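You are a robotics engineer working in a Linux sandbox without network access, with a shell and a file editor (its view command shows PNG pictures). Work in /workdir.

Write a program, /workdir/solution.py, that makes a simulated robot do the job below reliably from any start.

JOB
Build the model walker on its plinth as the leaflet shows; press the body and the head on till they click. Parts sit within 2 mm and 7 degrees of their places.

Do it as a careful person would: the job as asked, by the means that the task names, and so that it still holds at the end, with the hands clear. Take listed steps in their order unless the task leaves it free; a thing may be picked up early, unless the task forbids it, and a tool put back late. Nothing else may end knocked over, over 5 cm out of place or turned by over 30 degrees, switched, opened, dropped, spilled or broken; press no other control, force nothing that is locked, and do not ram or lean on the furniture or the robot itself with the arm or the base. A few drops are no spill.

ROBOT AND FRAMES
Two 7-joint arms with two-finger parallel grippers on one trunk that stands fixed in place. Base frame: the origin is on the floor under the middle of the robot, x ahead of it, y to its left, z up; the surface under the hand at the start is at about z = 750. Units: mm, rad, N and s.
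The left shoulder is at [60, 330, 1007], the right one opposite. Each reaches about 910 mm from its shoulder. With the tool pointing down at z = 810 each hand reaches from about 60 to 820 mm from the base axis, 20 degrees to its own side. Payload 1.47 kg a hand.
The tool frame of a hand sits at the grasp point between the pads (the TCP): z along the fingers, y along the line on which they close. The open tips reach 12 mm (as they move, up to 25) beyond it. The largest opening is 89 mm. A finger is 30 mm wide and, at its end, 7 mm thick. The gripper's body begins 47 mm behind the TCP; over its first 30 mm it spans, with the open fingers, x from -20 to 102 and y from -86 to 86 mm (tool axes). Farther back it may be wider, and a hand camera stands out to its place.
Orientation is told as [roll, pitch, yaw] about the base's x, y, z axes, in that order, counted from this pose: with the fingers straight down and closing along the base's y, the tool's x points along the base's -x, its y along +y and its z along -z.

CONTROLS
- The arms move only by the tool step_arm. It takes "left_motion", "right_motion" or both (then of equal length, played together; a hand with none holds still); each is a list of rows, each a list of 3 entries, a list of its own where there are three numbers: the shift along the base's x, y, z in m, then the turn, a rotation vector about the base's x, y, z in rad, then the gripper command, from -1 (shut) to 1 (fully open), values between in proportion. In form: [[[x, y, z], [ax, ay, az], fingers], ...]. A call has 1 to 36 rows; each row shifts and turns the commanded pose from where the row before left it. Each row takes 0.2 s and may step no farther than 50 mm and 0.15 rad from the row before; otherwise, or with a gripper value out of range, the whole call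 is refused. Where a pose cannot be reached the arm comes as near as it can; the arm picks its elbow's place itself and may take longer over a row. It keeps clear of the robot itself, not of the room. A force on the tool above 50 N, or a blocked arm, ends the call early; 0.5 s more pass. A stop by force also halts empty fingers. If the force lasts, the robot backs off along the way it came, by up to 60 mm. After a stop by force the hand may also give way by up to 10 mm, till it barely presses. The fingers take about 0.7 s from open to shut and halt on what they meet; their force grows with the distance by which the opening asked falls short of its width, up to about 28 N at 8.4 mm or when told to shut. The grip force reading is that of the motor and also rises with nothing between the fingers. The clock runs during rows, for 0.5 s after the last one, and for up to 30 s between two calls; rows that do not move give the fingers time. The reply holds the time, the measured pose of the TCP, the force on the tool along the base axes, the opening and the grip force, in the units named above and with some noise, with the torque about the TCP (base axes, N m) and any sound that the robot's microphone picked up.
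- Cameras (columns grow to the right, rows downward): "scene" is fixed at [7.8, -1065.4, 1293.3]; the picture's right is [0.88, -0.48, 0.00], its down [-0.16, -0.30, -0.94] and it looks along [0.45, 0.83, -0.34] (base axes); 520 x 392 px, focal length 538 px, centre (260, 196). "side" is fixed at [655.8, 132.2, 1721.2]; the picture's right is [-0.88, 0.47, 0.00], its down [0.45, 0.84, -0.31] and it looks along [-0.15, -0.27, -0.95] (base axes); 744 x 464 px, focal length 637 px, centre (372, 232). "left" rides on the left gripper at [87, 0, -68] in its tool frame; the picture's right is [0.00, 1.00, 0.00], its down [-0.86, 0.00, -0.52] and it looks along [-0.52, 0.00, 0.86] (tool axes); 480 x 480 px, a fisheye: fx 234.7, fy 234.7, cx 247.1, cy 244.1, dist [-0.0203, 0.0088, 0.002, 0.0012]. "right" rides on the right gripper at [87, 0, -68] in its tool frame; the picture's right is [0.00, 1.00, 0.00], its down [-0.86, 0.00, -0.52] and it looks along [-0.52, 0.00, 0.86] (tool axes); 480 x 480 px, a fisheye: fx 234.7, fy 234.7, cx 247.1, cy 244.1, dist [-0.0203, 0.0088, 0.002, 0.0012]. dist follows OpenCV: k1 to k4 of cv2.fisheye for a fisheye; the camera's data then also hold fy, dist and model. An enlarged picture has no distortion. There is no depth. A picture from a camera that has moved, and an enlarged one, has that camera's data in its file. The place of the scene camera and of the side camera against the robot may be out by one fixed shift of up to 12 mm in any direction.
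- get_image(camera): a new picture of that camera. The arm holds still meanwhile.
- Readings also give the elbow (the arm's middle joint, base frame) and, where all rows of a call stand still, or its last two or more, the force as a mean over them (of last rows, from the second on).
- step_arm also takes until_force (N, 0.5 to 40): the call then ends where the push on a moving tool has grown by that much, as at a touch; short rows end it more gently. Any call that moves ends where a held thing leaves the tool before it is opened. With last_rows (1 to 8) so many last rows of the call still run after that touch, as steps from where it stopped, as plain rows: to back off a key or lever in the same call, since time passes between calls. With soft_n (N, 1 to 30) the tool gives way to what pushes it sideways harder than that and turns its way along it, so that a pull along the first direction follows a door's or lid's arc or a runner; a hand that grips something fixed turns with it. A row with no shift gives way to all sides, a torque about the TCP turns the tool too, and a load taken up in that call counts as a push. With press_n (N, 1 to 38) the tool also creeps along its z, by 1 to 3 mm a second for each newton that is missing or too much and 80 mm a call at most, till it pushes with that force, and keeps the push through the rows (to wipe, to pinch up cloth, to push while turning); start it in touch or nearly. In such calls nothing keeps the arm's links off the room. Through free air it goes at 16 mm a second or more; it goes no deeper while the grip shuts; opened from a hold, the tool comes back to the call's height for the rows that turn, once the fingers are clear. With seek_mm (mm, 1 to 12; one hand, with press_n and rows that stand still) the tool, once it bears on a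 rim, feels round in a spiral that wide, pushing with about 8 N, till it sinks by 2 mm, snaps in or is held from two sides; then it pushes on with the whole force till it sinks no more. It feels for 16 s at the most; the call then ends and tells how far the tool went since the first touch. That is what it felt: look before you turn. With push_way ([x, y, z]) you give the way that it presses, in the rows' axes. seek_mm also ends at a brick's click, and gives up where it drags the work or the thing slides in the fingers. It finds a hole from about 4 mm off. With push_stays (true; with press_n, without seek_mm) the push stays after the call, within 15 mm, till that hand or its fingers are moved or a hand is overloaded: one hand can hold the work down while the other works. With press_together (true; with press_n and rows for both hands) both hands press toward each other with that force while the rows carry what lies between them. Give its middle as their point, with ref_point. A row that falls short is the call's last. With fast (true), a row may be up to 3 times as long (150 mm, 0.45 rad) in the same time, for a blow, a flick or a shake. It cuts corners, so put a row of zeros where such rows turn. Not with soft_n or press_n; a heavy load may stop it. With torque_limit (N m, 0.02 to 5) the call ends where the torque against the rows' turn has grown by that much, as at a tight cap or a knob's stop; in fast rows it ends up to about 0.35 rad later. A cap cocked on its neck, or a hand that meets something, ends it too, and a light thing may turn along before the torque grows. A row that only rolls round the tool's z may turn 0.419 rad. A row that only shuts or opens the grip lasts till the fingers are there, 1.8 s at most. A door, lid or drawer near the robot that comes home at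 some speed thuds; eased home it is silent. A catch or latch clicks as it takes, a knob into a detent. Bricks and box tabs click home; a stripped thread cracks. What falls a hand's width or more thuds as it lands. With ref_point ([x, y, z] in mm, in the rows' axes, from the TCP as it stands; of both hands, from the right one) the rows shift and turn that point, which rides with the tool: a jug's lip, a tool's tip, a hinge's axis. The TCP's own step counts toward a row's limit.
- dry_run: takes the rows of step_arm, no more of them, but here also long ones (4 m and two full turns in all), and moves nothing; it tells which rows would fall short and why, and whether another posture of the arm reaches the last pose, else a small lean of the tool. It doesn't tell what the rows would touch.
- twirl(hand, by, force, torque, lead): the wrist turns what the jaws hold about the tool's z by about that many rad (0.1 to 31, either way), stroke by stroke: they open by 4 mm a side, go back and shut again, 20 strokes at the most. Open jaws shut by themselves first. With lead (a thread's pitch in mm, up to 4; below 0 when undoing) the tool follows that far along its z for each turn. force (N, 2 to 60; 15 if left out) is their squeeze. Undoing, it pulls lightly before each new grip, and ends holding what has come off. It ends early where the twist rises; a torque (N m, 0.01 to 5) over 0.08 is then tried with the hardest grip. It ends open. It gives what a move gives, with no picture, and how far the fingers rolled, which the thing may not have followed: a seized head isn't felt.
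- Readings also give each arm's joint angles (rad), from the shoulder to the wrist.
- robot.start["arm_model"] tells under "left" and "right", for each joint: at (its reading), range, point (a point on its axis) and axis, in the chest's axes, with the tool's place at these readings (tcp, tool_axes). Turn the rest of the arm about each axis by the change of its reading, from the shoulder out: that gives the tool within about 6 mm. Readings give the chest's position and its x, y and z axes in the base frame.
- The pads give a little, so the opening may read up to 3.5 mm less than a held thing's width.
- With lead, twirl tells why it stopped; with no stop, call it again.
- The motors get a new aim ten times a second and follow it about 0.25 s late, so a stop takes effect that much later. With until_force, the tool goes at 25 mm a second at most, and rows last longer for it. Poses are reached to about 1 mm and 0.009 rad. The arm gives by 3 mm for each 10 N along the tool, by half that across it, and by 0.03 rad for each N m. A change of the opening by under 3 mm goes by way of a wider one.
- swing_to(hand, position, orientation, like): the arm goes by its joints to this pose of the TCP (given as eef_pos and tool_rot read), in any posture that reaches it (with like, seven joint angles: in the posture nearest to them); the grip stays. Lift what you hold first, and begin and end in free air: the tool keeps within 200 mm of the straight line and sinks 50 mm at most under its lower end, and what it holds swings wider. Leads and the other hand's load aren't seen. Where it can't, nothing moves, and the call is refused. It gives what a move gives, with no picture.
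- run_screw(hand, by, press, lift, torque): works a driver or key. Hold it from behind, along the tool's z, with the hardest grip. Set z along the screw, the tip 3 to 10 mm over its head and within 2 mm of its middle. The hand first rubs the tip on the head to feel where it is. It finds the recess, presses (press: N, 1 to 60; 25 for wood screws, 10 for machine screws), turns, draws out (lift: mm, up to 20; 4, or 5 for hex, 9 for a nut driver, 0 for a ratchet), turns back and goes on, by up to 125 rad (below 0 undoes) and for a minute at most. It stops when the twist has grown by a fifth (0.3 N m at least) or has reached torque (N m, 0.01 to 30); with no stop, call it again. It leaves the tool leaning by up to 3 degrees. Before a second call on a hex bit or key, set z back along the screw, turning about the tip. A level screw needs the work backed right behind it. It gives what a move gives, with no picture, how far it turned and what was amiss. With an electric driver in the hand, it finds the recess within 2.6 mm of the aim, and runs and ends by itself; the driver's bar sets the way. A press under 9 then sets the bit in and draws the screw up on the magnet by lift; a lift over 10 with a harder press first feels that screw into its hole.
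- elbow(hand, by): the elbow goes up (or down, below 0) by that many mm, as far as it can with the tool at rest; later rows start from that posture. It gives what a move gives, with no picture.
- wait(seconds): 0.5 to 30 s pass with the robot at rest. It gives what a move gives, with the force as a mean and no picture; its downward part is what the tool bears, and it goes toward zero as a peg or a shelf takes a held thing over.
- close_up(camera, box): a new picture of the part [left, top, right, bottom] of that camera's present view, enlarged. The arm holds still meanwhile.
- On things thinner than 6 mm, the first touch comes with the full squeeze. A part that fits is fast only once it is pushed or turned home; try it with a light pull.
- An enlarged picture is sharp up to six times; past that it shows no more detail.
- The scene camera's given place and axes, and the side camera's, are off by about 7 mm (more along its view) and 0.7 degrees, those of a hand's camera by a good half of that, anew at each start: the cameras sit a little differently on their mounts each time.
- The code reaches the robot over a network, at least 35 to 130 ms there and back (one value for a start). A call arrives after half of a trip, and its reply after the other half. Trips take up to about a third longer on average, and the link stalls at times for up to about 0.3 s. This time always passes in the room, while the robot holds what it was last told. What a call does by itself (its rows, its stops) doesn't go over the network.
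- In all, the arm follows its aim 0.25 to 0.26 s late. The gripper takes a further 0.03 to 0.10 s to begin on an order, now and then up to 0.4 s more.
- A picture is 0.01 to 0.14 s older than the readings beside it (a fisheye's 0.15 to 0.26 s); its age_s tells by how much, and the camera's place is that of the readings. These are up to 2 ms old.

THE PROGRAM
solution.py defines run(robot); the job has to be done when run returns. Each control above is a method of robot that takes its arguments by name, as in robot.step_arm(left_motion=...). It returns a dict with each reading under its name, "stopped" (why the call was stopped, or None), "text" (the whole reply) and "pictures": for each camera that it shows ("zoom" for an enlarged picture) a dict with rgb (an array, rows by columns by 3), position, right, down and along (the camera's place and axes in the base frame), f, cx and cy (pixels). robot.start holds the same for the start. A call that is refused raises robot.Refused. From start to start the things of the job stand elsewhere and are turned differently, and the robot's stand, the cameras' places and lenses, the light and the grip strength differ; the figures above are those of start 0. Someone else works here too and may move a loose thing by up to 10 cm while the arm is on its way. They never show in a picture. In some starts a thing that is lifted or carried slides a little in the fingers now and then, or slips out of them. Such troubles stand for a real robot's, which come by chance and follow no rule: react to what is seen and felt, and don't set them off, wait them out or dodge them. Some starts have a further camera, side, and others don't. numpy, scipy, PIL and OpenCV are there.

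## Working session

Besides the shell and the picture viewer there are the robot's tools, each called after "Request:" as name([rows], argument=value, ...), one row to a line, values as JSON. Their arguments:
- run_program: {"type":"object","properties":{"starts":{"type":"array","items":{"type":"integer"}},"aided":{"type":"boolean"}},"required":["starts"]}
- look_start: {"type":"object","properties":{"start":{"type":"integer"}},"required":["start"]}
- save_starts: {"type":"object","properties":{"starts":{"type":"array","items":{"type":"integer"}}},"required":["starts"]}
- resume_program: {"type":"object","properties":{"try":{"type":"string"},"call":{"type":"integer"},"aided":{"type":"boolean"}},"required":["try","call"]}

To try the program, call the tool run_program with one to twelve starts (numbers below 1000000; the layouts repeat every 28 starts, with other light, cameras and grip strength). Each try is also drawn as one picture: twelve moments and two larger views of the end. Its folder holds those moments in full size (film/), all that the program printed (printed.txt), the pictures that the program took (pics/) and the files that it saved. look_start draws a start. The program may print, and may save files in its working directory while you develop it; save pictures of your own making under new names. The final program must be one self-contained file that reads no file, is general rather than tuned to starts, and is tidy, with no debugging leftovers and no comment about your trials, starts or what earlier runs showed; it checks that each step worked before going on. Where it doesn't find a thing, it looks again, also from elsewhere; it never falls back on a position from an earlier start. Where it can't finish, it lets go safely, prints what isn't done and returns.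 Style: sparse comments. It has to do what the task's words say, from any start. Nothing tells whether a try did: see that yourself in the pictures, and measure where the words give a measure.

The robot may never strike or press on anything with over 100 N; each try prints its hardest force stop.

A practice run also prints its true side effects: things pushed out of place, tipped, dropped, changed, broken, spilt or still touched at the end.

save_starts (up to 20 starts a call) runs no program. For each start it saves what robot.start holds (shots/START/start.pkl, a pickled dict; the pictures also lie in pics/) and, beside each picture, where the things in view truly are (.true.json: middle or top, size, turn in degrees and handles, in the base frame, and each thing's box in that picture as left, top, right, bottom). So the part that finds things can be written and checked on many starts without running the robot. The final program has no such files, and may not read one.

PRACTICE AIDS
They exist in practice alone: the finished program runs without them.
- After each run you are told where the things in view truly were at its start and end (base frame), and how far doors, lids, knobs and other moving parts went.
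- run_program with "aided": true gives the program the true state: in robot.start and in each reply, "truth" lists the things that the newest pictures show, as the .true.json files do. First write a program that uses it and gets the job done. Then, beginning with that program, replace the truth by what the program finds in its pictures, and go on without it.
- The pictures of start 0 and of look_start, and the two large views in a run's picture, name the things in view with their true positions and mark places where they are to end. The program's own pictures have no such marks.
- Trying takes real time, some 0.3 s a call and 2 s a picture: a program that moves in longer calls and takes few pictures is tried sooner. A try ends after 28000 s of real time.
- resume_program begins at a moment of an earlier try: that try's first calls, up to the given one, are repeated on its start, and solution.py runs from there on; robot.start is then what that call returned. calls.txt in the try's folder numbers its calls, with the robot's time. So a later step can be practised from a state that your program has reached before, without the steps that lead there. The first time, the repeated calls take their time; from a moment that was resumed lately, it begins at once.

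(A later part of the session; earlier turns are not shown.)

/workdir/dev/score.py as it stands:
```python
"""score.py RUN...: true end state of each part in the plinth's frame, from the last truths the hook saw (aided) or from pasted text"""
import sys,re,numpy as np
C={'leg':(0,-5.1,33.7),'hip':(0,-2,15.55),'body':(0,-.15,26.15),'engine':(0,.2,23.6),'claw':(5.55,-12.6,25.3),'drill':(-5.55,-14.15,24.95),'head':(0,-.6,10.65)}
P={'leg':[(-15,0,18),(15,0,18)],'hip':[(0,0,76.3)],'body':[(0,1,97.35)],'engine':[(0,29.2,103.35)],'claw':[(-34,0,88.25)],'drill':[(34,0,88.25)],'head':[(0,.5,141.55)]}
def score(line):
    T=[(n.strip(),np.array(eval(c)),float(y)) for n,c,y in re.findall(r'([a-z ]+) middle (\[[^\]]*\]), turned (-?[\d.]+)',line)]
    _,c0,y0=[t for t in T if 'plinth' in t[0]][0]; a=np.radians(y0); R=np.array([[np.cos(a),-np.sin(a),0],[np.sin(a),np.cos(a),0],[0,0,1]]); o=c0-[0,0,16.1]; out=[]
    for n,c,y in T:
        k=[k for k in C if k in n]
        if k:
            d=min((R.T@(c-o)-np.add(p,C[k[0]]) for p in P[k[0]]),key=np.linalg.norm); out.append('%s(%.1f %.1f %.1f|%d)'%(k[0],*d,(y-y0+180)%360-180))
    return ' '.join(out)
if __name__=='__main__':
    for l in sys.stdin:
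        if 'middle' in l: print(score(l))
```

```bash
cd /workdir && cmp solution.py bak/solution_055.py && cmp solution.py runs/056_start223/solution.py && echo "solution.py is the tested one" && cat > /tmp/r056.txt <<'EOF'
display plinth middle [584.0, -10.0, 775.0], turned -19.0 degrees; walker leg middle [596.0, -19.0, 810.0], turned -19.0 degrees; walker leg middle [568.0, -10.0, 810.0], turned -19.0 degrees; walker hip block middle [583.0, -11.0, 850.0], turned -19.0 degrees; engine pack middle [593.0, 18.0, 885.0], turned -19.0 degrees; claw arm middle [552.0, -12.0, 871.0], turned -19.0 degrees; drill arm middle [607.0, -32.0, 871.0], turned -19.0 degrees; walker body middle [584.0, -9.0, 882.0], turned -19.0 degrees; walker head middle [584.0, -9.0, 911.0], turned -19.0 degrees
display plinth middle [524.0, -39.0, 775.0], turned -45.0 degrees; walker leg middle [510.0, -31.0, 810.0], turned -45.0 degrees; walker leg middle [531.0, -53.0, 810.0], turned -45.0 degrees; walker hip block middle [523.0, -40.0, 850.0], turned -45.0 degrees; engine pack middle [545.0, -18.0, 885.0], turned -45.0 degrees; claw arm middle [495.0, -26.0, 871.0], turned -45.0 degrees; drill arm middle [536.0, -69.0, 871.0], turned -45.0 degrees; walker body middle [525.0, -38.0, 882.0], turned -45.0 degrees; walker head middle [525.0, -38.0, 911.0], turned -46.0 degrees
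display plinth middle [595.0, -3.0, 775.0], turned -49.0 degrees; walker leg middle [601.0, -18.0, 810.0], turned -49.0 degrees; walker leg middle [581.0, 5.0, 810.0], turned -49.0 degrees; walker hip block middle [593.0, -5.0, 850.0], turned -50.0 degrees; engine pack middle [617.0, 15.0, 885.0], turned -50.0 degrees; claw arm middle [566.0, 11.0, 871.0], turned -50.0 degrees; drill arm middle [604.0, -34.0, 871.0], turned -50.0 degrees; walker body middle [596.0, -3.0, 882.0], turned -50.0 degrees; walker head middle [595.0, -3.0, 911.0], turned -50.0 degrees
display plinth middle [440.0, 71.0, 766.0], turned -93.0 degrees; walker leg middle [434.0, 56.0, 801.0], turned -93.0 degrees; walker leg middle [436.0, 86.0, 801.0], turned -92.0 degrees; walker hip block middle [438.0, 71.0, 841.0], turned -93.0 degrees; engine pack middle [469.0, 70.0, 877.0], turned -93.0 degrees; claw arm middle [429.0, 101.0, 862.0], turned -93.0 degrees; drill arm middle [425.0, 42.0, 862.0], turned -93.0 degrees; walker body middle [441.0, 71.0, 873.0], turned -93.0 degrees; walker head middle [441.0, 71.0, 902.0], turned -93.0 degrees
display plinth middle [404.0, 45.0, 766.0], turned -35.0 degrees; walker leg middle [389.0, 49.0, 801.0], turned -35.0 degrees; walker leg middle [413.0, 32.0, 801.0], turned -35.0 degrees; walker hip block middle [403.0, 43.0, 841.0], turned -35.0 degrees; engine pack middle [421.0, 68.0, 876.0], turned -35.0 degrees; claw arm middle [373.0, 51.0, 862.0], turned -35.0 degrees; drill arm middle [421.0, 17.0, 862.0], turned -35.0 degrees; walker body middle [405.0, 45.0, 873.0], turned -35.0 degrees; walker head middle [404.0, 45.0, 902.0], turned -34.0 degrees
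display plinth middle [523.0, -87.0, 775.0], turned 174.0 degrees; walker leg middle [539.0, -83.0, 810.0], turned 174.0 degrees; walker leg middle [509.0, -80.0, 810.0], turned 174.0 degrees; walker hip block middle [523.0, -84.0, 850.0], turned 174.0 degrees; engine pack middle [520.0, -115.0, 885.0], turned 173.0 degrees; claw arm middle [554.0, -77.0, 871.0], turned 174.0 degrees; drill arm middle [496.0, -70.0, 871.0], turned 173.0 degrees; walker body middle [523.0, -87.0, 882.0], turned 173.0 degrees; walker head middle [523.0, -87.0, 911.0], turned 173.0 degrees
display plinth middle [524.0, -108.0, 775.0], turned -15.0 degrees; walker leg middle [508.0, -109.0, 810.0], turned -15.0 degrees; walker leg middle [538.0, -117.0, 810.0], turned -16.0 degrees; walker hip block middle [524.0, -110.0, 850.0], turned -15.0 degrees; engine pack middle [532.0, -80.0, 885.0], turned -16.0 degrees; claw arm middle [492.0, -112.0, 871.0], turned -15.0 degrees; drill arm middle [549.0, -128.0, 871.0], turned -16.0 degrees; walker body middle [525.0, -107.0, 882.0], turned -16.0 degrees; walker head middle [524.0, -107.0, 911.0], turned -16.0 degrees
display plinth middle [396.0, -216.0, 766.0], turned -88.0 degrees; walker leg middle [391.0, -201.0, 801.0], turned -88.0 degrees; walker leg middle [392.0, -231.0, 801.0], turned -88.0 degrees; walker hip block middle [395.0, -216.0, 841.0], turned -88.0 degrees; engine pack middle [426.0, -214.0, 876.0], turned -87.0 degrees; claw arm middle [383.0, -187.0, 862.0], turned -88.0 degrees; drill arm middle [384.0, -246.0, 862.0], turned -88.0 degrees; walker body middle [398.0, -216.0, 873.0], turned -87.0 degrees; walker head middle [397.0, -216.0, 902.0], turned -87.0 degrees
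display plinth middle [472.0, 158.0, 766.0], turned 82.0 degrees; walker leg middle [479.0, 172.0, 801.0], turned 82.0 degrees; walker leg middle [475.0, 142.0, 801.0], turned 82.0 degrees; walker hip block middle [474.0, 158.0, 841.0], turned 82.0 degrees; engine pack middle [443.0, 162.0, 876.0], turned 82.0 degrees; claw arm middle [480.0, 127.0, 862.0], turned 82.0 degrees; drill arm middle [489.0, 185.0, 862.0], turned 82.0 degrees; walker body middle [471.0, 158.0, 873.0], turned 82.0 degrees; walker head middle [471.0, 158.0, 902.0], turned 82.0 degrees
display plinth middle [464.0, -16.0, 766.0], turned 9.0 degrees; walker leg middle [480.0, -18.0, 801.0], turned 8.0 degrees; walker leg middle [450.0, -23.0, 801.0], turned 8.0 degrees; walker hip block middle [464.0, -17.0, 841.0], turned 8.0 degrees; engine pack middle [460.0, 14.0, 876.0], turned 8.0 degrees; claw arm middle [437.0, -32.0, 862.0], turned 8.0 degrees; drill arm middle [495.0, -24.0, 862.0], turned 8.0 degrees; walker body middle [464.0, -14.0, 873.0], turned 8.0 degrees; walker head middle [464.0, -15.0, 902.0], turned 7.0 degrees
display plinth middle [452.0, -77.0, 766.0], turned -161.0 degrees; walker leg middle [465.0, -68.0, 801.0], turned -161.0 degrees; walker leg middle [436.0, -77.0, 801.0], turned -161.0 degrees; walker hip block middle [451.0, -75.0, 841.0], turned -161.0 degrees; engine pack middle [462.0, -105.0, 876.0], turned -161.0 degrees; claw arm middle [475.0, -56.0, 862.0], turned -161.0 degrees; drill arm middle [420.0, -74.0, 862.0], turned -161.0 degrees; walker body middle [452.0, -78.0, 873.0], turned -161.0 degrees; walker head middle [452.0, -78.0, 902.0], turned -161.0 degrees
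display plinth middle [452.0, 30.0, 766.0], turned -94.0 degrees; walker leg middle [448.0, 46.0, 801.0], turned -94.0 degrees; walker leg middle [446.0, 16.0, 801.0], turned -94.0 degrees; walker hip block middle [450.0, 31.0, 841.0], turned -94.0 degrees; engine pack middle [481.0, 29.0, 876.0], turned -94.0 degrees; claw arm middle [442.0, 61.0, 862.0], turned -94.0 degrees; drill arm middle [437.0, 2.0, 862.0], turned -94.0 degrees; walker body middle [453.0, 31.0, 873.0], turned -94.0 degrees; walker head middle [453.0, 31.0, 902.0], turned -94.0 degrees
EOF
python dev/score.py < /tmp/r056.txt | paste <(seq 212 223) -
cat /tmp/r055.txt /tmp/r056.txt | python dev/score.py | python -c "
import sys,re,numpy as np
par=dict(hip='leg',body='hip',engine='body',claw='body',drill='body',head='body')
A={};B={}
for s,l in zip(range(200,224),sys.stdin):
    D={}
    for k,a in re.findall(r'(\w+)\(([^|]*)\|',l): D.setdefault(k,[]).append(np.array(a.split(),float))
    D={k:np.mean(v,0) for k,v in D.items()}
    r={k:D[k]-(D[par[k]] if k in par else 0) for k in D}
    for k in r: A.setdefault(k,[]).append(r[k]); B.setdefault(k,[]).append(D[k])
    print(s,'vs carrier',' '.join('%s %.1f'%(k,np.linalg.norm(v)) for k,v in r.items()),'| vs plinth claw %.1f drill %.1f'%(np.linalg.norm(D['claw']),np.linalg.norm(D['drill'])))
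for k in A: print(k,'carrier mean',np.mean(A[k],0).round(2),'sd',np.std(A[k],0).round(2),'| plinth mean',np.mean(B[k],0).round(2),'sd',np.std(B[k],0).round(2))
print('rounding alone gives sd',(2/12)**.5)
"
grep -c "left the fingers\|left the tool" runs/05[56]_start2*/printed.txt | grep -v ':0'; cat runs/05[56]_start2*/printed.txt | sort | uniq -c
```

```text
solution.py is the tested one
212	leg(-0.7 0.5 -0.6|0) leg(-0.1 -0.1 -0.6|0) hip(-0.6 0.7 -0.7|0) engine(-0.6 0.0 -0.8|0) claw(-1.2 0.3 -1.4|0) drill(0.5 0.8 -1.1|0) body(-0.3 0.1 -0.4|0) head(-0.3 1.0 -0.1|0)
213	leg(-0.6 0.9 -0.6|0) leg(-0.2 0.2 -0.6|0) hip(-0.0 0.6 -0.7|0) engine(0.0 0.3 -0.8|0) claw(-1.2 1.3 -1.4|0) drill(1.2 1.4 -1.1|0) body(0.0 0.6 -0.4|0) head(0.0 1.5 -0.1|-1)
214	leg(0.3 -0.2 -0.6|0) leg(-0.2 -0.2 -0.6|0) hip(0.2 -0.8 -0.7|-1) engine(0.8 -1.0 -0.8|-1) claw(-1.1 -0.1 -1.4|-1) drill(0.9 0.6 -1.1|-1) body(0.7 -0.1 -0.4|-1) head(0.0 0.1 -0.1|-1)
215	leg(0.3 -0.1 -0.6|0) leg(0.2 0.3 -0.6|1) hip(0.1 0.0 -0.7|0) engine(-0.5 -0.4 0.2|0) claw(-0.9 0.0 -1.4|0) drill(1.3 0.7 -1.1|0) body(-0.1 0.1 -0.4|0) head(-0.1 1.1 -0.1|0)
216	leg(0.4 -0.2 -0.6|0) leg(-0.2 -0.4 -0.6|0) hip(0.3 -0.2 -0.7|0) engine(0.7 -0.8 -0.8|0) claw(-0.4 -0.3 -1.4|0) drill(1.5 1.0 -1.1|0) body(0.8 -0.3 -0.4|0) head(0.0 0.1 -0.1|1)
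217	leg(-0.5 -0.6 -0.6|0) leg(-0.3 -0.4 -0.6|0) hip(0.3 -1.0 -0.7|0) engine(0.1 -1.2 -0.8|-1) claw(-1.3 -0.6 -1.4|0) drill(0.2 0.1 -1.1|-1) body(0.0 -0.8 -0.4|-1) head(0.0 0.1 -0.1|-1)
218	leg(-0.2 -0.0 -0.6|0) leg(0.9 0.0 -0.6|-1) hip(0.5 0.1 -0.7|0) engine(0.5 -0.3 -0.8|-1) claw(-1.4 0.5 -1.4|0) drill(0.9 1.3 -1.1|-1) body(0.7 0.4 -0.4|-1) head(-0.3 1.1 -0.1|-1)
219	leg(-0.2 0.6 -0.6|0) leg(-0.1 0.6 -0.6|0) hip(-0.0 1.0 -0.7|0) engine(-1.0 0.7 -0.8|1) claw(-1.0 0.6 -1.4|0) drill(1.1 1.1 -1.1|0) body(0.1 1.1 -0.4|1) head(0.0 1.1 -0.1|1)
220	leg(-0.2 0.1 -0.6|0) leg(-0.4 -0.1 -0.6|0) hip(0.3 0.0 -0.7|0) engine(-0.1 -0.1 -0.8|0) claw(-1.1 0.4 -1.4|0) drill(0.7 1.1 -1.1|0) body(-0.1 0.1 -0.4|0) head(-0.1 1.1 -0.1|0)
221	leg(0.5 0.6 -0.6|-1) leg(0.1 0.4 -0.6|-1) hip(-0.2 1.0 -0.7|-1) engine(0.7 0.9 -0.8|-1) claw(-0.7 1.0 -1.4|-1) drill(0.9 1.4 -1.1|-1) body(0.3 1.1 -0.4|-1) head(0.2 1.1 -0.1|-2)
222	leg(-0.2 0.8 -0.6|0) leg(0.1 -0.1 -0.6|0) hip(0.3 -0.2 -0.7|0) engine(-0.3 0.3 -0.8|0) claw(-0.1 0.2 -1.4|0) drill(0.8 0.9 -1.1|0) body(0.3 0.1 -0.4|0) head(0.3 1.0 -0.1|0)
223	leg(-0.7 -0.0 -0.6|0) leg(-0.6 0.1 -0.6|0) hip(-0.9 -0.1 -0.7|0) engine(-1.0 -0.4 -0.8|0) claw(-1.8 0.5 -1.4|0) drill(0.5 1.1 -1.1|0) body(-1.1 0.1 -0.4|0) head(-1.1 1.0 -0.1|0)
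200 vs carrier leg 0.6 hip 0.3 engine 0.4 claw 1.1 drill 1.6 body 0.7 head 1.0 | vs plinth claw 1.6 drill 1.7
201 vs carrier leg 0.6 hip 0.6 engine 1.1 claw 1.7 drill 1.6 body 0.8 head 0.7 | vs plinth claw 1.8 drill 2.1
202 vs carrier leg 0.7 hip 0.4 engine 0.6 claw 1.6 drill 1.6 body 0.3 head 1.0 | vs plinth claw 1.9 drill 1.9
203 vs carrier leg 0.7 hip 0.9 engine 1.1 claw 1.9 drill 1.5 body 1.0 head 1.1 | vs plinth claw 2.3 drill 1.3
204 vs carrier leg 1.0 hip 0.7 engine 0.5 claw 1.7 drill 1.2 body 0.8 head 1.0 | vs plinth claw 1.5 drill 2.0
205 vs carrier leg 0.9 hip 0.4 engine 0.6 claw 1.4 drill 1.0 body 0.6 head 0.3 | vs plinth claw 1.9 drill 2.0
206 vs carrier leg 1.0 hip 0.8 engine 0.9 claw 2.0 drill 1.2 body 0.9 head 0.7 | vs plinth claw 1.9 drill 2.0
207 vs carrier leg 0.7 hip 0.7 engine 0.6 claw 1.4 drill 1.5 body 0.4 head 0.4 | vs plinth claw 1.6 drill 2.4
208 vs carrier leg 0.8 hip 0.7 engine 0.6 claw 1.3 drill 1.5 body 0.6 head 0.3 | vs plinth claw 2.0 drill 2.1
209 vs carrier leg 1.0 hip 0.8 engine 0.8 claw 1.8 drill 1.3 body 0.5 head 0.9 | vs plinth claw 1.8 drill 1.7
210 vs carrier leg 0.8 hip 0.3 engine 0.7 claw 1.3 drill 2.1 body 0.3 head 0.9 | vs plinth claw 1.9 drill 2.6
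211 vs carrier leg 0.9 hip 0.5 engine 0.8 claw 1.5 drill 1.5 body 0.5 head 1.0 | vs plinth claw 2.7 drill 1.1
212 vs carrier leg 0.7 hip 0.5 engine 0.5 claw 1.4 drill 1.3 body 0.7 head 0.9 | vs plinth claw 1.9 drill 1.4
213 vs carrier leg 0.9 hip 0.4 engine 0.5 claw 1.7 drill 1.6 body 0.3 head 0.9 | vs plinth claw 2.3 drill 2.1
214 vs carrier leg 0.6 hip 0.6 engine 1.0 claw 2.1 drill 1.0 body 0.9 head 0.8 | vs plinth claw 1.8 drill 1.5
215 vs carrier leg 0.7 hip 0.2 engine 0.9 claw 1.3 drill 1.7 body 0.4 head 1.0 | vs plinth claw 1.7 drill 1.8
216 vs carrier leg 0.7 hip 0.2 engine 0.6 claw 1.6 drill 1.6 body 0.6 head 0.9 | vs plinth claw 1.5 drill 2.1
217 vs carrier leg 0.9 hip 0.9 engine 0.6 claw 1.7 drill 1.2 body 0.5 head 0.9 | vs plinth claw 2.0 drill 1.1
218 vs carrier leg 0.7 hip 0.2 engine 0.8 claw 2.3 drill 1.2 body 0.5 head 1.3 | vs plinth claw 2.0 drill 1.9
219 vs carrier leg 0.9 hip 0.4 engine 1.2 claw 1.6 drill 1.2 body 0.3 head 0.3 | vs plinth claw 1.8 drill 1.9
220 vs carrier leg 0.7 hip 0.6 engine 0.4 claw 1.4 drill 1.5 body 0.5 head 1.0 | vs plinth claw 1.8 drill 1.7
221 vs carrier leg 0.8 hip 0.7 engine 0.6 claw 1.4 drill 1.0 body 0.6 head 0.3 | vs plinth claw 1.9 drill 2.0
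222 vs carrier leg 0.7 hip 0.7 engine 0.7 claw 1.1 drill 1.2 body 0.4 head 0.9 | vs plinth claw 1.4 drill 1.6
223 vs carrier leg 0.9 hip 0.3 engine 0.6 claw 1.3 drill 2.0 body 0.4 head 0.9 | vs plinth claw 2.3 drill 1.6
leg carrier mean [-0.    0.14 -0.6 ] sd [0.37 0.35 0.  ] | plinth mean [-0.    0.14 -0.6 ] sd [0.37 0.35 0.  ]
hip carrier mean [-0.01 -0.08 -0.1 ] sd [0.42 0.38 0.  ] | plinth mean [-0.02  0.07 -0.7 ] sd [0.41 0.59 0.  ]
engine carrier mean [-0.13 -0.4  -0.32] sd [0.38 0.28 0.28] | plinth mean [-0.03 -0.16 -0.72] sd [0.61 0.68 0.28]
claw carrier mean [-1.1   0.05 -1.  ] sd [0.41 0.38 0.  ] | plinth mean [-1.   0.3 -1.4] sd [0.46 0.61 0.  ]
drill carrier mean [ 0.81  0.81 -0.7 ] sd [0.42 0.31 0.  ] | plinth mean [ 0.91  1.05 -1.1 ] sd [0.42 0.4  0.  ]
body carrier mean [0.12 0.18 0.3 ] sd [0.38 0.27 0.  ] | plinth mean [ 0.1   0.24 -0.4 ] sd [0.49 0.53 0.  ]
head carrier mean [-0.18  0.58  0.3 ] sd [0.35 0.45 0.  ] | plinth mean [-0.08  0.82 -0.1 ] sd [0.5  0.48 0.  ]
rounding alone gives sd 0.408248290463863
runs/055_start200/printed.txt:1
runs/055_start201/printed.txt:2
runs/055_start203/printed.txt:5
runs/055_start205/printed.txt:3
runs/055_start209/printed.txt:1
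runs/055_start211/printed.txt:1
runs/056_start217/printed.txt:2
runs/056_start219/printed.txt:1
      2 Taking stock, as the body has left the fingers.
      1 Taking stock, as the body is not where it was.
      1 Taking stock, as the claw has left the fingers.
      1 Taking stock, as the claw is not seen on the model.
      1 Taking stock, as the drill is not seen in the fingers.
      1 Taking stock, as the engine has left the fingers.
      1 Taking stock, as the fingers did not close on the engine as planned.
      1 Taking stock, as the fingers did not close on the head as planned.
      1 Taking stock, as the fingers did not close on the plinth as planned.
      1 Taking stock, as the head has left the fingers.
      4 Taking stock, as the hip has left the fingers.
      1 Taking stock, as the leg does not go in.
      4 Taking stock, as the leg has left the fingers.
      2 Taking stock, as the plinth has left the fingers.
      1 Taking stock, as the swing was stopped: stopped (right hand): the held thing left the tool; the commanded pose is now the measured one.
     24 The walker is built.
```

View /workdir/runs/056_start215/film.png

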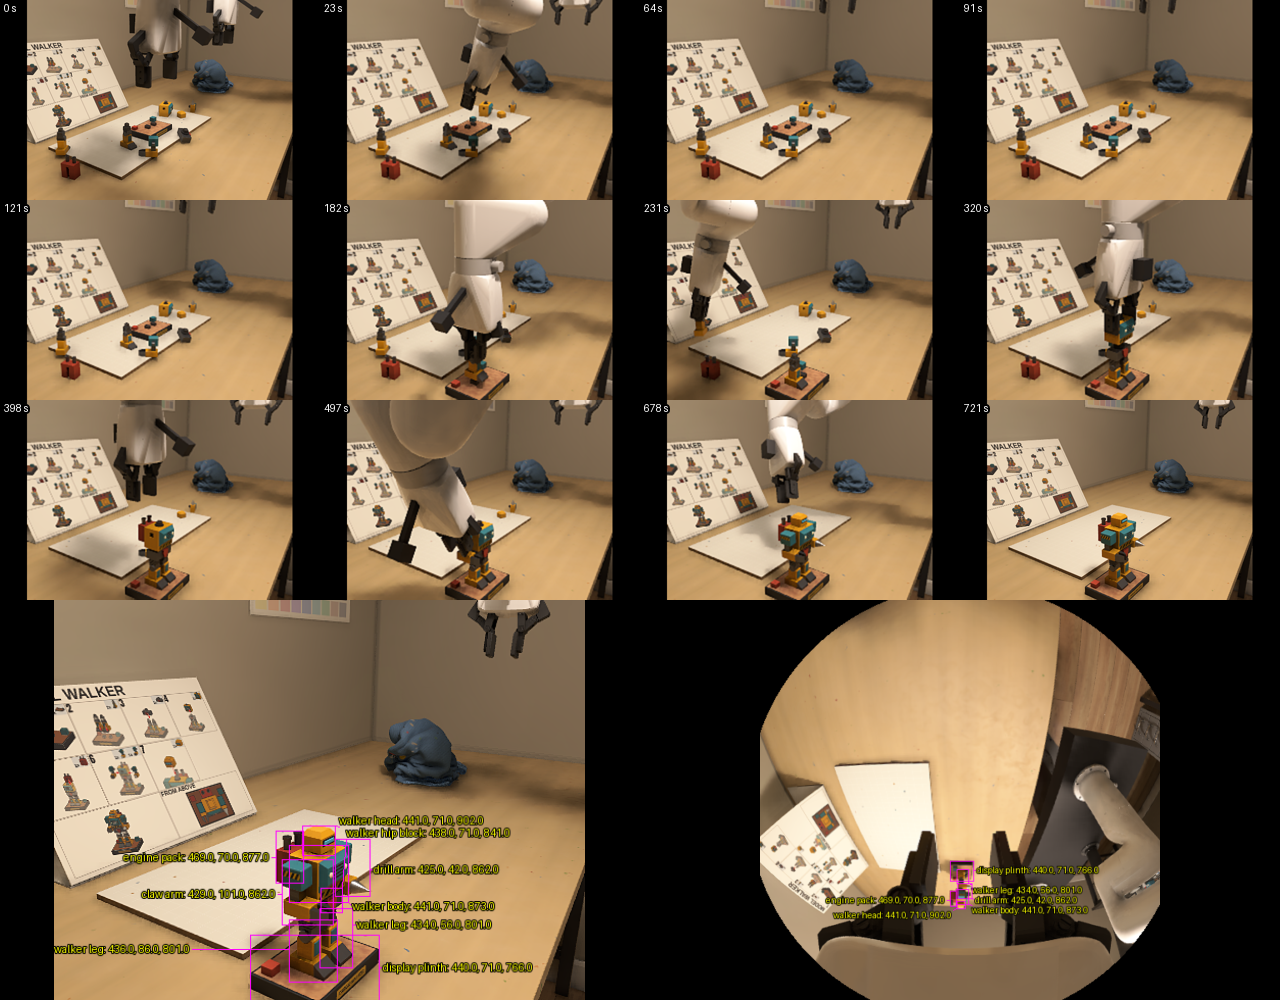

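```bash
cd /workdir && cat src/d_eyes.py; grep -n "^def \|^class " src/e_colour.py src/f_fit.py src/g_find.py src/h_room.py; cat runs/056_start218/pics/$(ls runs/056_start218/pics | grep json | tail -1); tail -25 runs/056_start218/calls.txt
```

```text
# ---------------------------------------------------------------- cameras

def camera_pose(picture):
    U, _, V = np.linalg.svd(np.array([picture[k] for k in ('right', 'down', 'along')], float).T)
    return pose(picture['position'], U @ V)


def through_lens(lens, points, zoom=1.):
    """Pixels of points that are given in a camera's own axes."""
    if 'dist' in lens:
        r = np.hypot(points[..., 0], points[..., 1]) + 1e-9
        off_axis = np.arctan2(r, points[..., 2])
        scale = off_axis * np.polyval(np.r_[lens['dist'][::-1], 1], off_axis ** 2) / r
    else:
        scale = 1 / np.maximum(points[..., 2], 1e-3)
    return points[..., :2] * scale[..., None] * lens['f'] * zoom + (lens['cx'], lens['cy'])


def hidden_by_hand(tool, opening, origin, points):
    """Whether a gripper stands between its own camera and these points."""
    boxes = hand_boxes(opening)[:10] + np.array([-1, 1])[:, None] * (.7, .3, .7)
    start = apply(inv(tool), origin)
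    way = apply(inv(tool), points) - start + 1e-9
    enter, leave = 0, 1
    for k in range(3):
        a, b = ((boxes[:, end, k, None] - start[k]) / way[:, k] for end in (0, 1))
        enter, leave = np.maximum(enter, np.minimum(a, b)), np.minimum(leave, np.maximum(a, b))
    return (enter < leave).any(0)


class Eye:
    """A hand camera, with what has been learnt of how it truly sits."""

    def __init__(self, arm):
        self.arm = arm
        self.lens = arm.link.robot.start['pictures'][arm.name]
        self.mount = inv(arm.pose) @ camera_pose(self.lens)
        self.forget()

    def forget(self):
        self.error, self.zoom, self.balance = np.eye(4), 1., np.ones(3, np.float32)
        self.doubt = 6.

    def at(self, tool):
        return tool @ self.mount @ self.error

    def sees(self, tool, point, size, opening=WIDEST):
        camera = self.at(tool)
        rim = point + sphere(8) * size / 2
        return (angle(point - camera[:3, 3], camera[:3, 2]) < .9
                and not hidden_by_hand(tool, opening, camera[:3, 3], rim).any())

    def glance(self):
        reply = self.arm.link.call('get_image', camera=self.arm.name)
        return View(self, reply['pictures'][self.arm.name], self.arm.pose, self.arm.opening)

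    def look(self, points, size):
        """An enlarged picture that just takes in balls of this size round one or more points."""
        rim = np.reshape(points, (-1, 1, 3)) + sphere(60) * size / 2
        rim = apply(inv(self.at(self.arm.pose)), rim.reshape(-1, 3))
        uv = through_lens(self.lens, rim)
        middle, half = np.clip((uv.min(0) + uv.max(0)) / 2, 12, 468), np.ptp(uv, axis=0) / 2
        half = np.maximum(half * (1 - .3 * min(1, angle(rim.mean(0), Z) ** 2)), 12)
        frame = np.clip(np.r_[middle - half, middle + half], 0, 480).round()
        reply = self.arm.link.call('close_up', camera=self.arm.name, box=[int(v) for v in frame])
        return View(self, reply['pictures']['zoom'], self.arm.pose, self.arm.opening)


class View:
    def __init__(self, eye, picture, tool, opening):
        self.eye, self.lens, self.tool, self.opening = eye, picture, tool, opening
        self.given, self.rgb = camera_pose(picture), np.asarray(picture['rgb'], np.uint8)

    @property
    def pose(self):
        return self.given @ self.eye.error

    @property
    def origin(self):
        return self.pose[:3, 3]

    def project(self, points):
        return through_lens(self.lens, apply(inv(self.pose), points), self.eye.zoom)

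    def grain(self, point):
        """The size of a pixel at a point."""
        across = arc(Z, point - self.origin).T[:2]
        return 1 / max(np.linalg.norm(self.project(point + across) - self.project(point), axis=1).min(), .05)

    def covers(self, points):
        uv = self.project(points)
        inside = ((uv > 2) & (uv < np.array(self.rgb.shape[1::-1]) - 3)).all(1)
        inside &= unit(points - self.origin) @ self.pose[:3, 2] > .5
        return inside & ~hidden_by_hand(self.tool, self.opening, self.origin, points)

    def colours(self, uv):
        """The picture's colours at a two-dimensional array of pixels, freed of the camera's cast."""
        uv = uv.astype(np.float32)
        return cv2.remap(self.rgb, uv[..., 0], uv[..., 1], cv2.INTER_LINEAR, borderMode=cv2.BORDER_REPLICATE) * self.eye.balance
src/e_colour.py:24:def colour_table():
src/e_colour.py:40:def colour_odds(rgb):
src/e_colour.py:46:def paint(shape, T, origin, points):
src/e_colour.py:53:def in_line(thing, origin, point, reach):
src/e_colour.py:57:class Patch:
src/e_colour.py:97:def lattice(*spans):
src/e_colour.py:103:def align(shape, T, patches, shifts):
src/f_fit.py:8:def nudged(T, step, centre):
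src/f_fit.py:12:def offset(A, B, shape):
src/f_fit.py:17:def unhidden(view, points, others):
src/f_fit.py:26:def outline(shape, T, view, others=()):
src/f_fit.py:48:def find_edges(view, edges, reach):
src/f_fit.py:72:def edge_terms(shape, T, view, reach, others=()):
src/f_fit.py:85:def slackness(view):
src/f_fit.py:89:def fit(shape, T, views, reaches, others=(), prior=None):
src/f_fit.py:110:def edge_support(shape, T, view, others=()):
src/f_fit.py:119:def calibrate(things):
src/g_find.py:5:class Thing:
src/g_find.py:23:def templates(kind):
src/g_find.py:33:def guesses(kind, patch, count=4):
src/g_find.py:60:def anchor(shape, T0, shift, turn, hinge=None):
src/g_find.py:68:def judge(thing, others=()):
src/g_find.py:82:def credible(thing):
src/g_find.py:86:def confirmed(thing):
src/g_find.py:91:def unmoved(thing, seen, shift=3, turn=.15):
src/g_find.py:96:def alike(a, b, within=.3):
src/g_find.py:100:def best_of(things, likelihood):
src/g_find.py:109:def squared(shape, T, way=Z):
src/g_find.py:115:def twins(thing):
src/g_find.py:123:def recognise(kinds, centre, views, others, likelihood):
src/g_find.py:152:def track(thing, views, others, slack=(3, .06), also=()):
src/h_room.py:10:def balance_colours(view):
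src/h_room.py:19:def from_above(view, height, others=()):
src/h_room.py:26:def find_sheet(kind, views, rim, edge_height, region=True):
src/h_room.py:48:def rim_of(*sides):
src/h_room.py:60:class Room:
{"position": [436.0, -109.4, 1052.6], "right": [0.2727, 0.962, -0.0078], "down": [0.8252, -0.2297, 0.5162], "along": [0.4948, -0.1472, -0.8565], "f": 941.4, "cx": 168.1, "cy": 233.8, "age_s": 0.183}326 547.0 s swing_to
327 548.1 s swing_to
328 548.2 s close_up
329 556.8 s swing_to
330 561.8 s swing_to
331 561.9 s close_up
332 563.8 s step_arm
333 567.2 s step_arm
334 568.8 s step_arm
335 571.0 s step_arm
336 572.6 s step_arm
337 574.2 s step_arm
338 576.6 s step_arm
339 579.9 s step_arm
340 581.5 s step_arm
341 583.5 s step_arm
342 585.1 s step_arm
343 586.7 s step_arm
344 588.3 s step_arm
345 589.9 s step_arm
346 590.0 s close_up
347 590.4 s close_up
348 590.8 s close_up
349 591.2 s close_up
350 596.4 s swing_to
```

```bash
cd /workdir && cat src/f_fit.py; grep -n "def inspect" -A32 src/*.py; grep -n "def track" -A30 src/g_find.py src/h_room.py src/k_survey.py
```

```text
# ---------------------------------------------------------------- fitting shapes to pictures

ROUGH = (4, 4, 3, 3, 2, 1.2, .7)        # how far edges are sought, round by round


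def nudged(T, step, centre):
    return shifted(turned(T, step[3:6], centre), step[:3])


def offset(A, B, shape):
    """The shift and turn about the shape's middle that take pose A to pose B."""
    return np.r_[apply(B, shape.centre) - apply(A, shape.centre), rotvec(B[:3, :3] @ A[:3, :3].T)]


def unhidden(view, points, others):
    seen = view.covers(points)
    far = np.linalg.norm(points - view.origin, axis=1)
    for other in others:
        if len(points) and in_line(other, view.origin, points.mean(0), np.ptp(points, axis=0).max()):
            seen &= paint(other.shape, other.pose, view.origin, points)[1] > far - 1
    return seen


def outline(shape, T, view, others=()):
    """Edge points that a view should show: place, outward normal, direction, colours inside and outside."""
    origin, edges = apply(inv(T), view.origin), shape.edges
    rays = unit(edges[:, :3] - origin)
    a, b = (rays * edges[:, 6:9]).sum(1), (rays * edges[:, 9:12]).sum(1)
    keep = (a * b < 0) | ((a < -.15) & (b < -.15) & shape.sharp)
    keep &= np.abs((rays * edges[:, 3:6]).sum(1)) < .97
    edges, rays, rim = edges[keep], rays[keep], (a * b < 0)[keep]
    points, solid = edges[:, :3], edges[:, 12].astype(int)
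    far = np.linalg.norm(points - origin, axis=1)
    out = unit(np.cross(rays, edges[:, 3:6]))
    out *= np.sign((out * (edges[:, 6:9] + edges[:, 9:12])).sum(1) + 1e-9)[:, None]
    depth, hit = (v.reshape(2, -1) for v in
                  shape.cast(origin, unit(np.vstack([points - .25 * out, points + .25 * out]) - origin)))
    inner, outer = shape.colours[hit]
    step = (depth[1] > far - .5) & ((outer != inner) | (depth[1] > far + 2.5))
    keep = (hit[0] == solid) & np.where(rim, step, (hit[1] == solid) & (np.abs(depth[0] - far) < 2))
    keep[keep] = unhidden(view, apply(T, points[keep]), others)
    R = T[:3, :3].T
    return apply(T, points[keep]), out[keep] @ R, edges[keep, 3:6] @ R, inner[keep], outer[keep]


def find_edges(view, edges, reach):
    """How far outward of each expected point the picture has its edge, and how clear that is."""
    points, out, along, inner, outer = edges
    grain = view.grain(points.mean(0))
    step = max(grain, reach / 16)
    n = max(2, round(reach / step))
    s = np.arange(-n - 3, n + 4) * step
    uv = view.project(points)
    across, sideways = view.project(points + out) - uv, unit(view.project(points + along) - uv)
    line = uv[:, None] + s[:, None] * across[:, None]
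    profile = sum(view.colours(line + k * sideways[:, None]) for k in (-1.5, 0, 1.5)) / 3
    slope = np.linalg.norm(profile[:, 3:-1] - profile[:, 1:-3], axis=2)
    clear = np.tanh(slope / (profile[:, 2:-2].mean(2) + 40) / .22)[:, 1:-1]
    own = np.take_along_axis(colour_odds(profile), inner[:, None, None], 2)[..., 0]
    before, beyond = np.maximum(own[:, :-6], own[:, 1:-5]), np.minimum(own[:, 6:], own[:, 5:-1])
    fits = np.where((inner >= PLAIN)[:, None], .5, (.2 + .8 * before) * (1 - .6 * beyond * (inner != outer)[:, None]))
    peak = (slope[:, 1:-1] >= slope[:, 2:]) & (slope[:, 1:-1] > slope[:, :-2])
    merit = peak * clear * fits
    rows, best = np.arange(len(uv)), (merit * np.exp(-1.4 * (s[3:-3] / (n * step)) ** 2)).argmax(1)
    low, top, high = (slope[rows, best + k] for k in range(3))
    fine = np.clip(.5 * (low - high) / np.minimum(low - 2 * top + high, -1e-6), -.5, .5)
    return s[best + 3] + fine * step, merit[rows, best] * clear[rows, best], grain


def edge_terms(shape, T, view, reach, others=()):
    """Normal equations for a shift and turn of the shape and for the camera's zoom, from one view."""
    edges = outline(shape, T, view, others)
    points, out = edges[:2]
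    if len(points) < 8:
        return np.zeros((7, 7)), np.zeros(7)
    miss, weight, grain = find_edges(view, edges, reach)
    axis, to = view.pose[:3, 2], points - view.origin
    J = np.c_[out, np.cross(points - apply(T, shape.centre), out), -(to @ axis) * (out @ axis)]
    weight = weight / (1 + (miss / max(reach / 4, .6 * grain, .12)) ** 2) / (.15 ** 2 + (.7 * grain) ** 2 + (reach / 8) ** 2)
    return J.T @ (J * weight[:, None]), J.T @ (weight * miss)


def slackness(view):
    return np.diag(np.repeat([view.eye.doubt, view.eye.doubt / 300], 3) ** 2)


def fit(shape, T, views, reaches, others=(), prior=None):
    """Moves a shape onto its edges in the views, each of which may be a little out.

    prior(T) gives further normal equations. Returns the pose and the pose as each view has it."""
    slack = np.zeros((len(views), 6))
    for reach in reaches:
        centre = apply(T, shape.centre)
        H, g = prior(T) if prior else (0, 0)
        H, g, terms = H + np.diag(np.repeat([.02, .02 * 20 ** 2], 3)), g + np.zeros(6), []
        for view, own in zip(views, slack):
            Hv, gv = edge_terms(shape, nudged(T, own, centre), view, reach, others)
            Hv, gv, S = Hv[:6, :6], gv[:6] + Hv[:6, :6] @ own, slackness(view)
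            soft = np.linalg.inv(np.eye(6) + Hv @ S)
            H, g = H + soft @ Hv, g + soft @ gv
            terms.append((S @ soft, Hv, gv))
        step = np.linalg.solve(H, g)
        slack = np.array([give @ (gv - Hv @ step) for give, Hv, gv in terms])
        T = nudged(T, step, centre)
    return T, [nudged(T, own, apply(T, shape.centre)) for own in slack]


def edge_support(shape, T, view, others=()):
    """For each edge point that a view should show, how well the picture bears it out (0 to 1)."""
    edges = outline(shape, T, view, others)
    if len(edges[0]) < 8:
        return np.zeros(0)
    miss, weight, grain = find_edges(view, edges, .8)
    return np.minimum(1, 2 * weight) * np.exp(-.5 * (miss / max(.25, .8 * grain)) ** 2)


def calibrate(things):
    """Learns how the cameras truly sit from things that were seen from several sides."""
    eyes = list(dict.fromkeys(view.eye for thing in things for view in thing.views))
    size = 7 * len(eyes) + 6 * len(things)
    sightings = []
    for k, thing in enumerate(things):
        for view in thing.views:
            T = thing.pose
            if view.eye.doubt > 1:
                patch = Patch(view, thing.centre, thing.shape.radius + 25, 2)
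                T = align(thing.shape, T, [patch], lattice(*[(way, 24, 1) for way in patch.axes.T[:2]]))[0]
            T = fit(thing.shape, T, [view], (3, 2, 1.2, .7, .5, .5))[1][0]
            support = edge_support(thing.shape, T, view)
            if len(support) > 40 and support.mean() > .45:
                sightings.append((k, view, inv(view.pose) @ T, view.eye.zoom, *edge_terms(thing.shape, T, view, .5)))
    slack, trust = np.diag(np.r_[[.3] * 3, [.001] * 3, 0] ** 2), np.ones(len(sightings))
    for turn in range(5):
        H, g = np.eye(size) * 1e-6, np.zeros(size)
        for e, eye in enumerate(eyes):
            stiff = np.r_[[5.] * 3, [.007] * 3, .007] ** -2
            H[7 * e:7 * e + 7, 7 * e:7 * e + 7] += np.diag(stiff)
            g[7 * e:7 * e + 7] -= stiff * np.r_[eye.error[:3, 3], rotvec(eye.error), eye.zoom - 1]
        for i, (k, view, seen, zoom, Hv, gv) in enumerate(sightings):
            thing, R, e, t = things[k], view.pose[:3, :3], 7 * eyes.index(view.eye), 7 * len(eyes) + 6 * k
            J = np.zeros((7, size))
            J[:6, t:t + 6], J[:3, e:e + 3], J[3:6, e + 3:e + 6], J[6, e + 6] = np.eye(6), -R, -R, 1
            J[:3, e + 3:e + 6] = np.cross(thing.centre - view.origin, R.T).T
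            miss = np.r_[offset(thing.pose, view.pose @ seen, thing.shape), zoom - view.eye.zoom]
            soft = np.linalg.inv(np.eye(7) + Hv @ slack)
            if turn > 1:
                trust[i] = 1 / (1 + miss @ soft @ Hv @ miss / 30)
            H += trust[i] * J.T @ soft @ Hv @ J
            g += trust[i] * J.T @ soft @ (gv + Hv @ miss)
        step = np.linalg.solve(H, g)
        for eye, own in zip(eyes, step[:7 * len(eyes)].reshape(-1, 7)):
            eye.error, eye.zoom = eye.error @ pose(own[:3], rot(own[3:6])), eye.zoom + own[6]
        for thing, own in zip(things, step[7 * len(eyes):].reshape(-1, 6)):
            thing.pose = nudged(thing.pose, own, thing.centre)
    spread = np.sqrt(np.diag(np.linalg.inv(H)))
    for e, eye in enumerate(eyes):
        eye.doubt = max(.4, spread[7 * e:7 * e + 3].max())
src/k_survey.py:158:    def inspect(self):
src/k_survey.py-159-        """Looks the model over from near by."""
src/k_survey.py-160-        views = []
src/k_survey.py-161-        for _ in range(3):
src/k_survey.py-162-            views.append(self.look_afresh(*self.extent(), views))
src/k_survey.py-163-        if not self.review(views):
src/k_survey.py-164-            raise Trouble('the plinth is not where it was')
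src/k_survey.py-165-
src/k_survey.py-166-    def review(self, views):
src/k_survey.py-167-        """Measures the model from the bottom up and keeps the parts that are on it; false if the plinth has gone."""
src/k_survey.py-168-        model, proven, likely = self.room.model, set(), set()
src/k_survey.py-169-        for k, step in enumerate(STEPS if views else ()):
src/k_survey.py-170-            new = k not in model
src/k_survey.py-171-            if not all(p in model for p in step.parents) or new and step.kind not in self.missing():
src/k_survey.py-172-                continue
src/k_survey.py-173-            model[k] = thing = Thing(step.kind, self.place_of(k) if k else model[0].pose)
src/k_survey.py-174-            seen = track(thing, views, self.room.besides(thing), also=[shifted(thing.pose, CATCH * Z)] * step.clicks)
src/k_survey.py-175-            far, turn = gap(seen.pose, thing.pose, thing.shape.centre)
src/k_survey.py-176-            if confirmed(seen) and (not k or far < step.travel + 1 and turn < .3):
src/k_survey.py-177-                thing.pose = seen.pose
src/k_survey.py-178-                proven.add(k)
src/k_survey.py-179-            elif not k:
src/k_survey.py-180-                break
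src/k_survey.py-181-            elif new:
src/k_survey.py-182-                del model[k]
src/k_survey.py-183-            elif seen.area < 250 and shown(thing, views, self.room.besides(thing)) or unmoved(thing, seen):
src/k_survey.py-184-                likely.add(k)
src/k_survey.py-185-        if not proven:
src/k_survey.py-186-            return False
src/k_survey.py-187-        for k in sorted(model, reverse=True):
src/k_survey.py-188-            proven.update(STEPS[k].parents if k in proven else ())
src/k_survey.py-189-        for k in sorted(set(model) - proven):
src/k_survey.py-190-            if k not in likely or not all(p in model for p in STEPS[k].parents):
src/g_find.py:152:def track(thing, views, others, slack=(3, .06), also=()):
src/g_find.py-153-    """A thing as some views show it, if it is still about where it was or at one of some further poses."""
src/g_find.py-154-    shape = thing.shape
src/g_find.py-155-    patches = [Patch(view, thing.centre, shape.radius + 14, 1.2, others) for view in views]
src/g_find.py-156-    across = patches[0].axes.T[:2]
src/g_find.py-157-    aligned = align(shape, thing.pose, patches, lattice(*[(way, 10, 1) for way in across]))[0]
src/g_find.py-158-    starts = [thing.pose, *also] + [aligned] * int(gap(aligned, thing.pose)[0] > 2)
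src/g_find.py-159-    found = []
src/g_find.py-160-    for T in starts + [shifted(aligned, 2 * way) for way in (*across, *-across)]:
src/g_find.py-161-        if len(found) < len(starts) or not any(map(confirmed, found)):
src/g_find.py-162-            T = fit(shape, T, views, ROUGH + (.5,), others, anchor(shape, T, *slack))[0]
src/g_find.py-163-            found.append(judge(Thing(thing.kind, T, views), others))
src/g_find.py-164-    return max(found, key=lambda t: t.merit)
```

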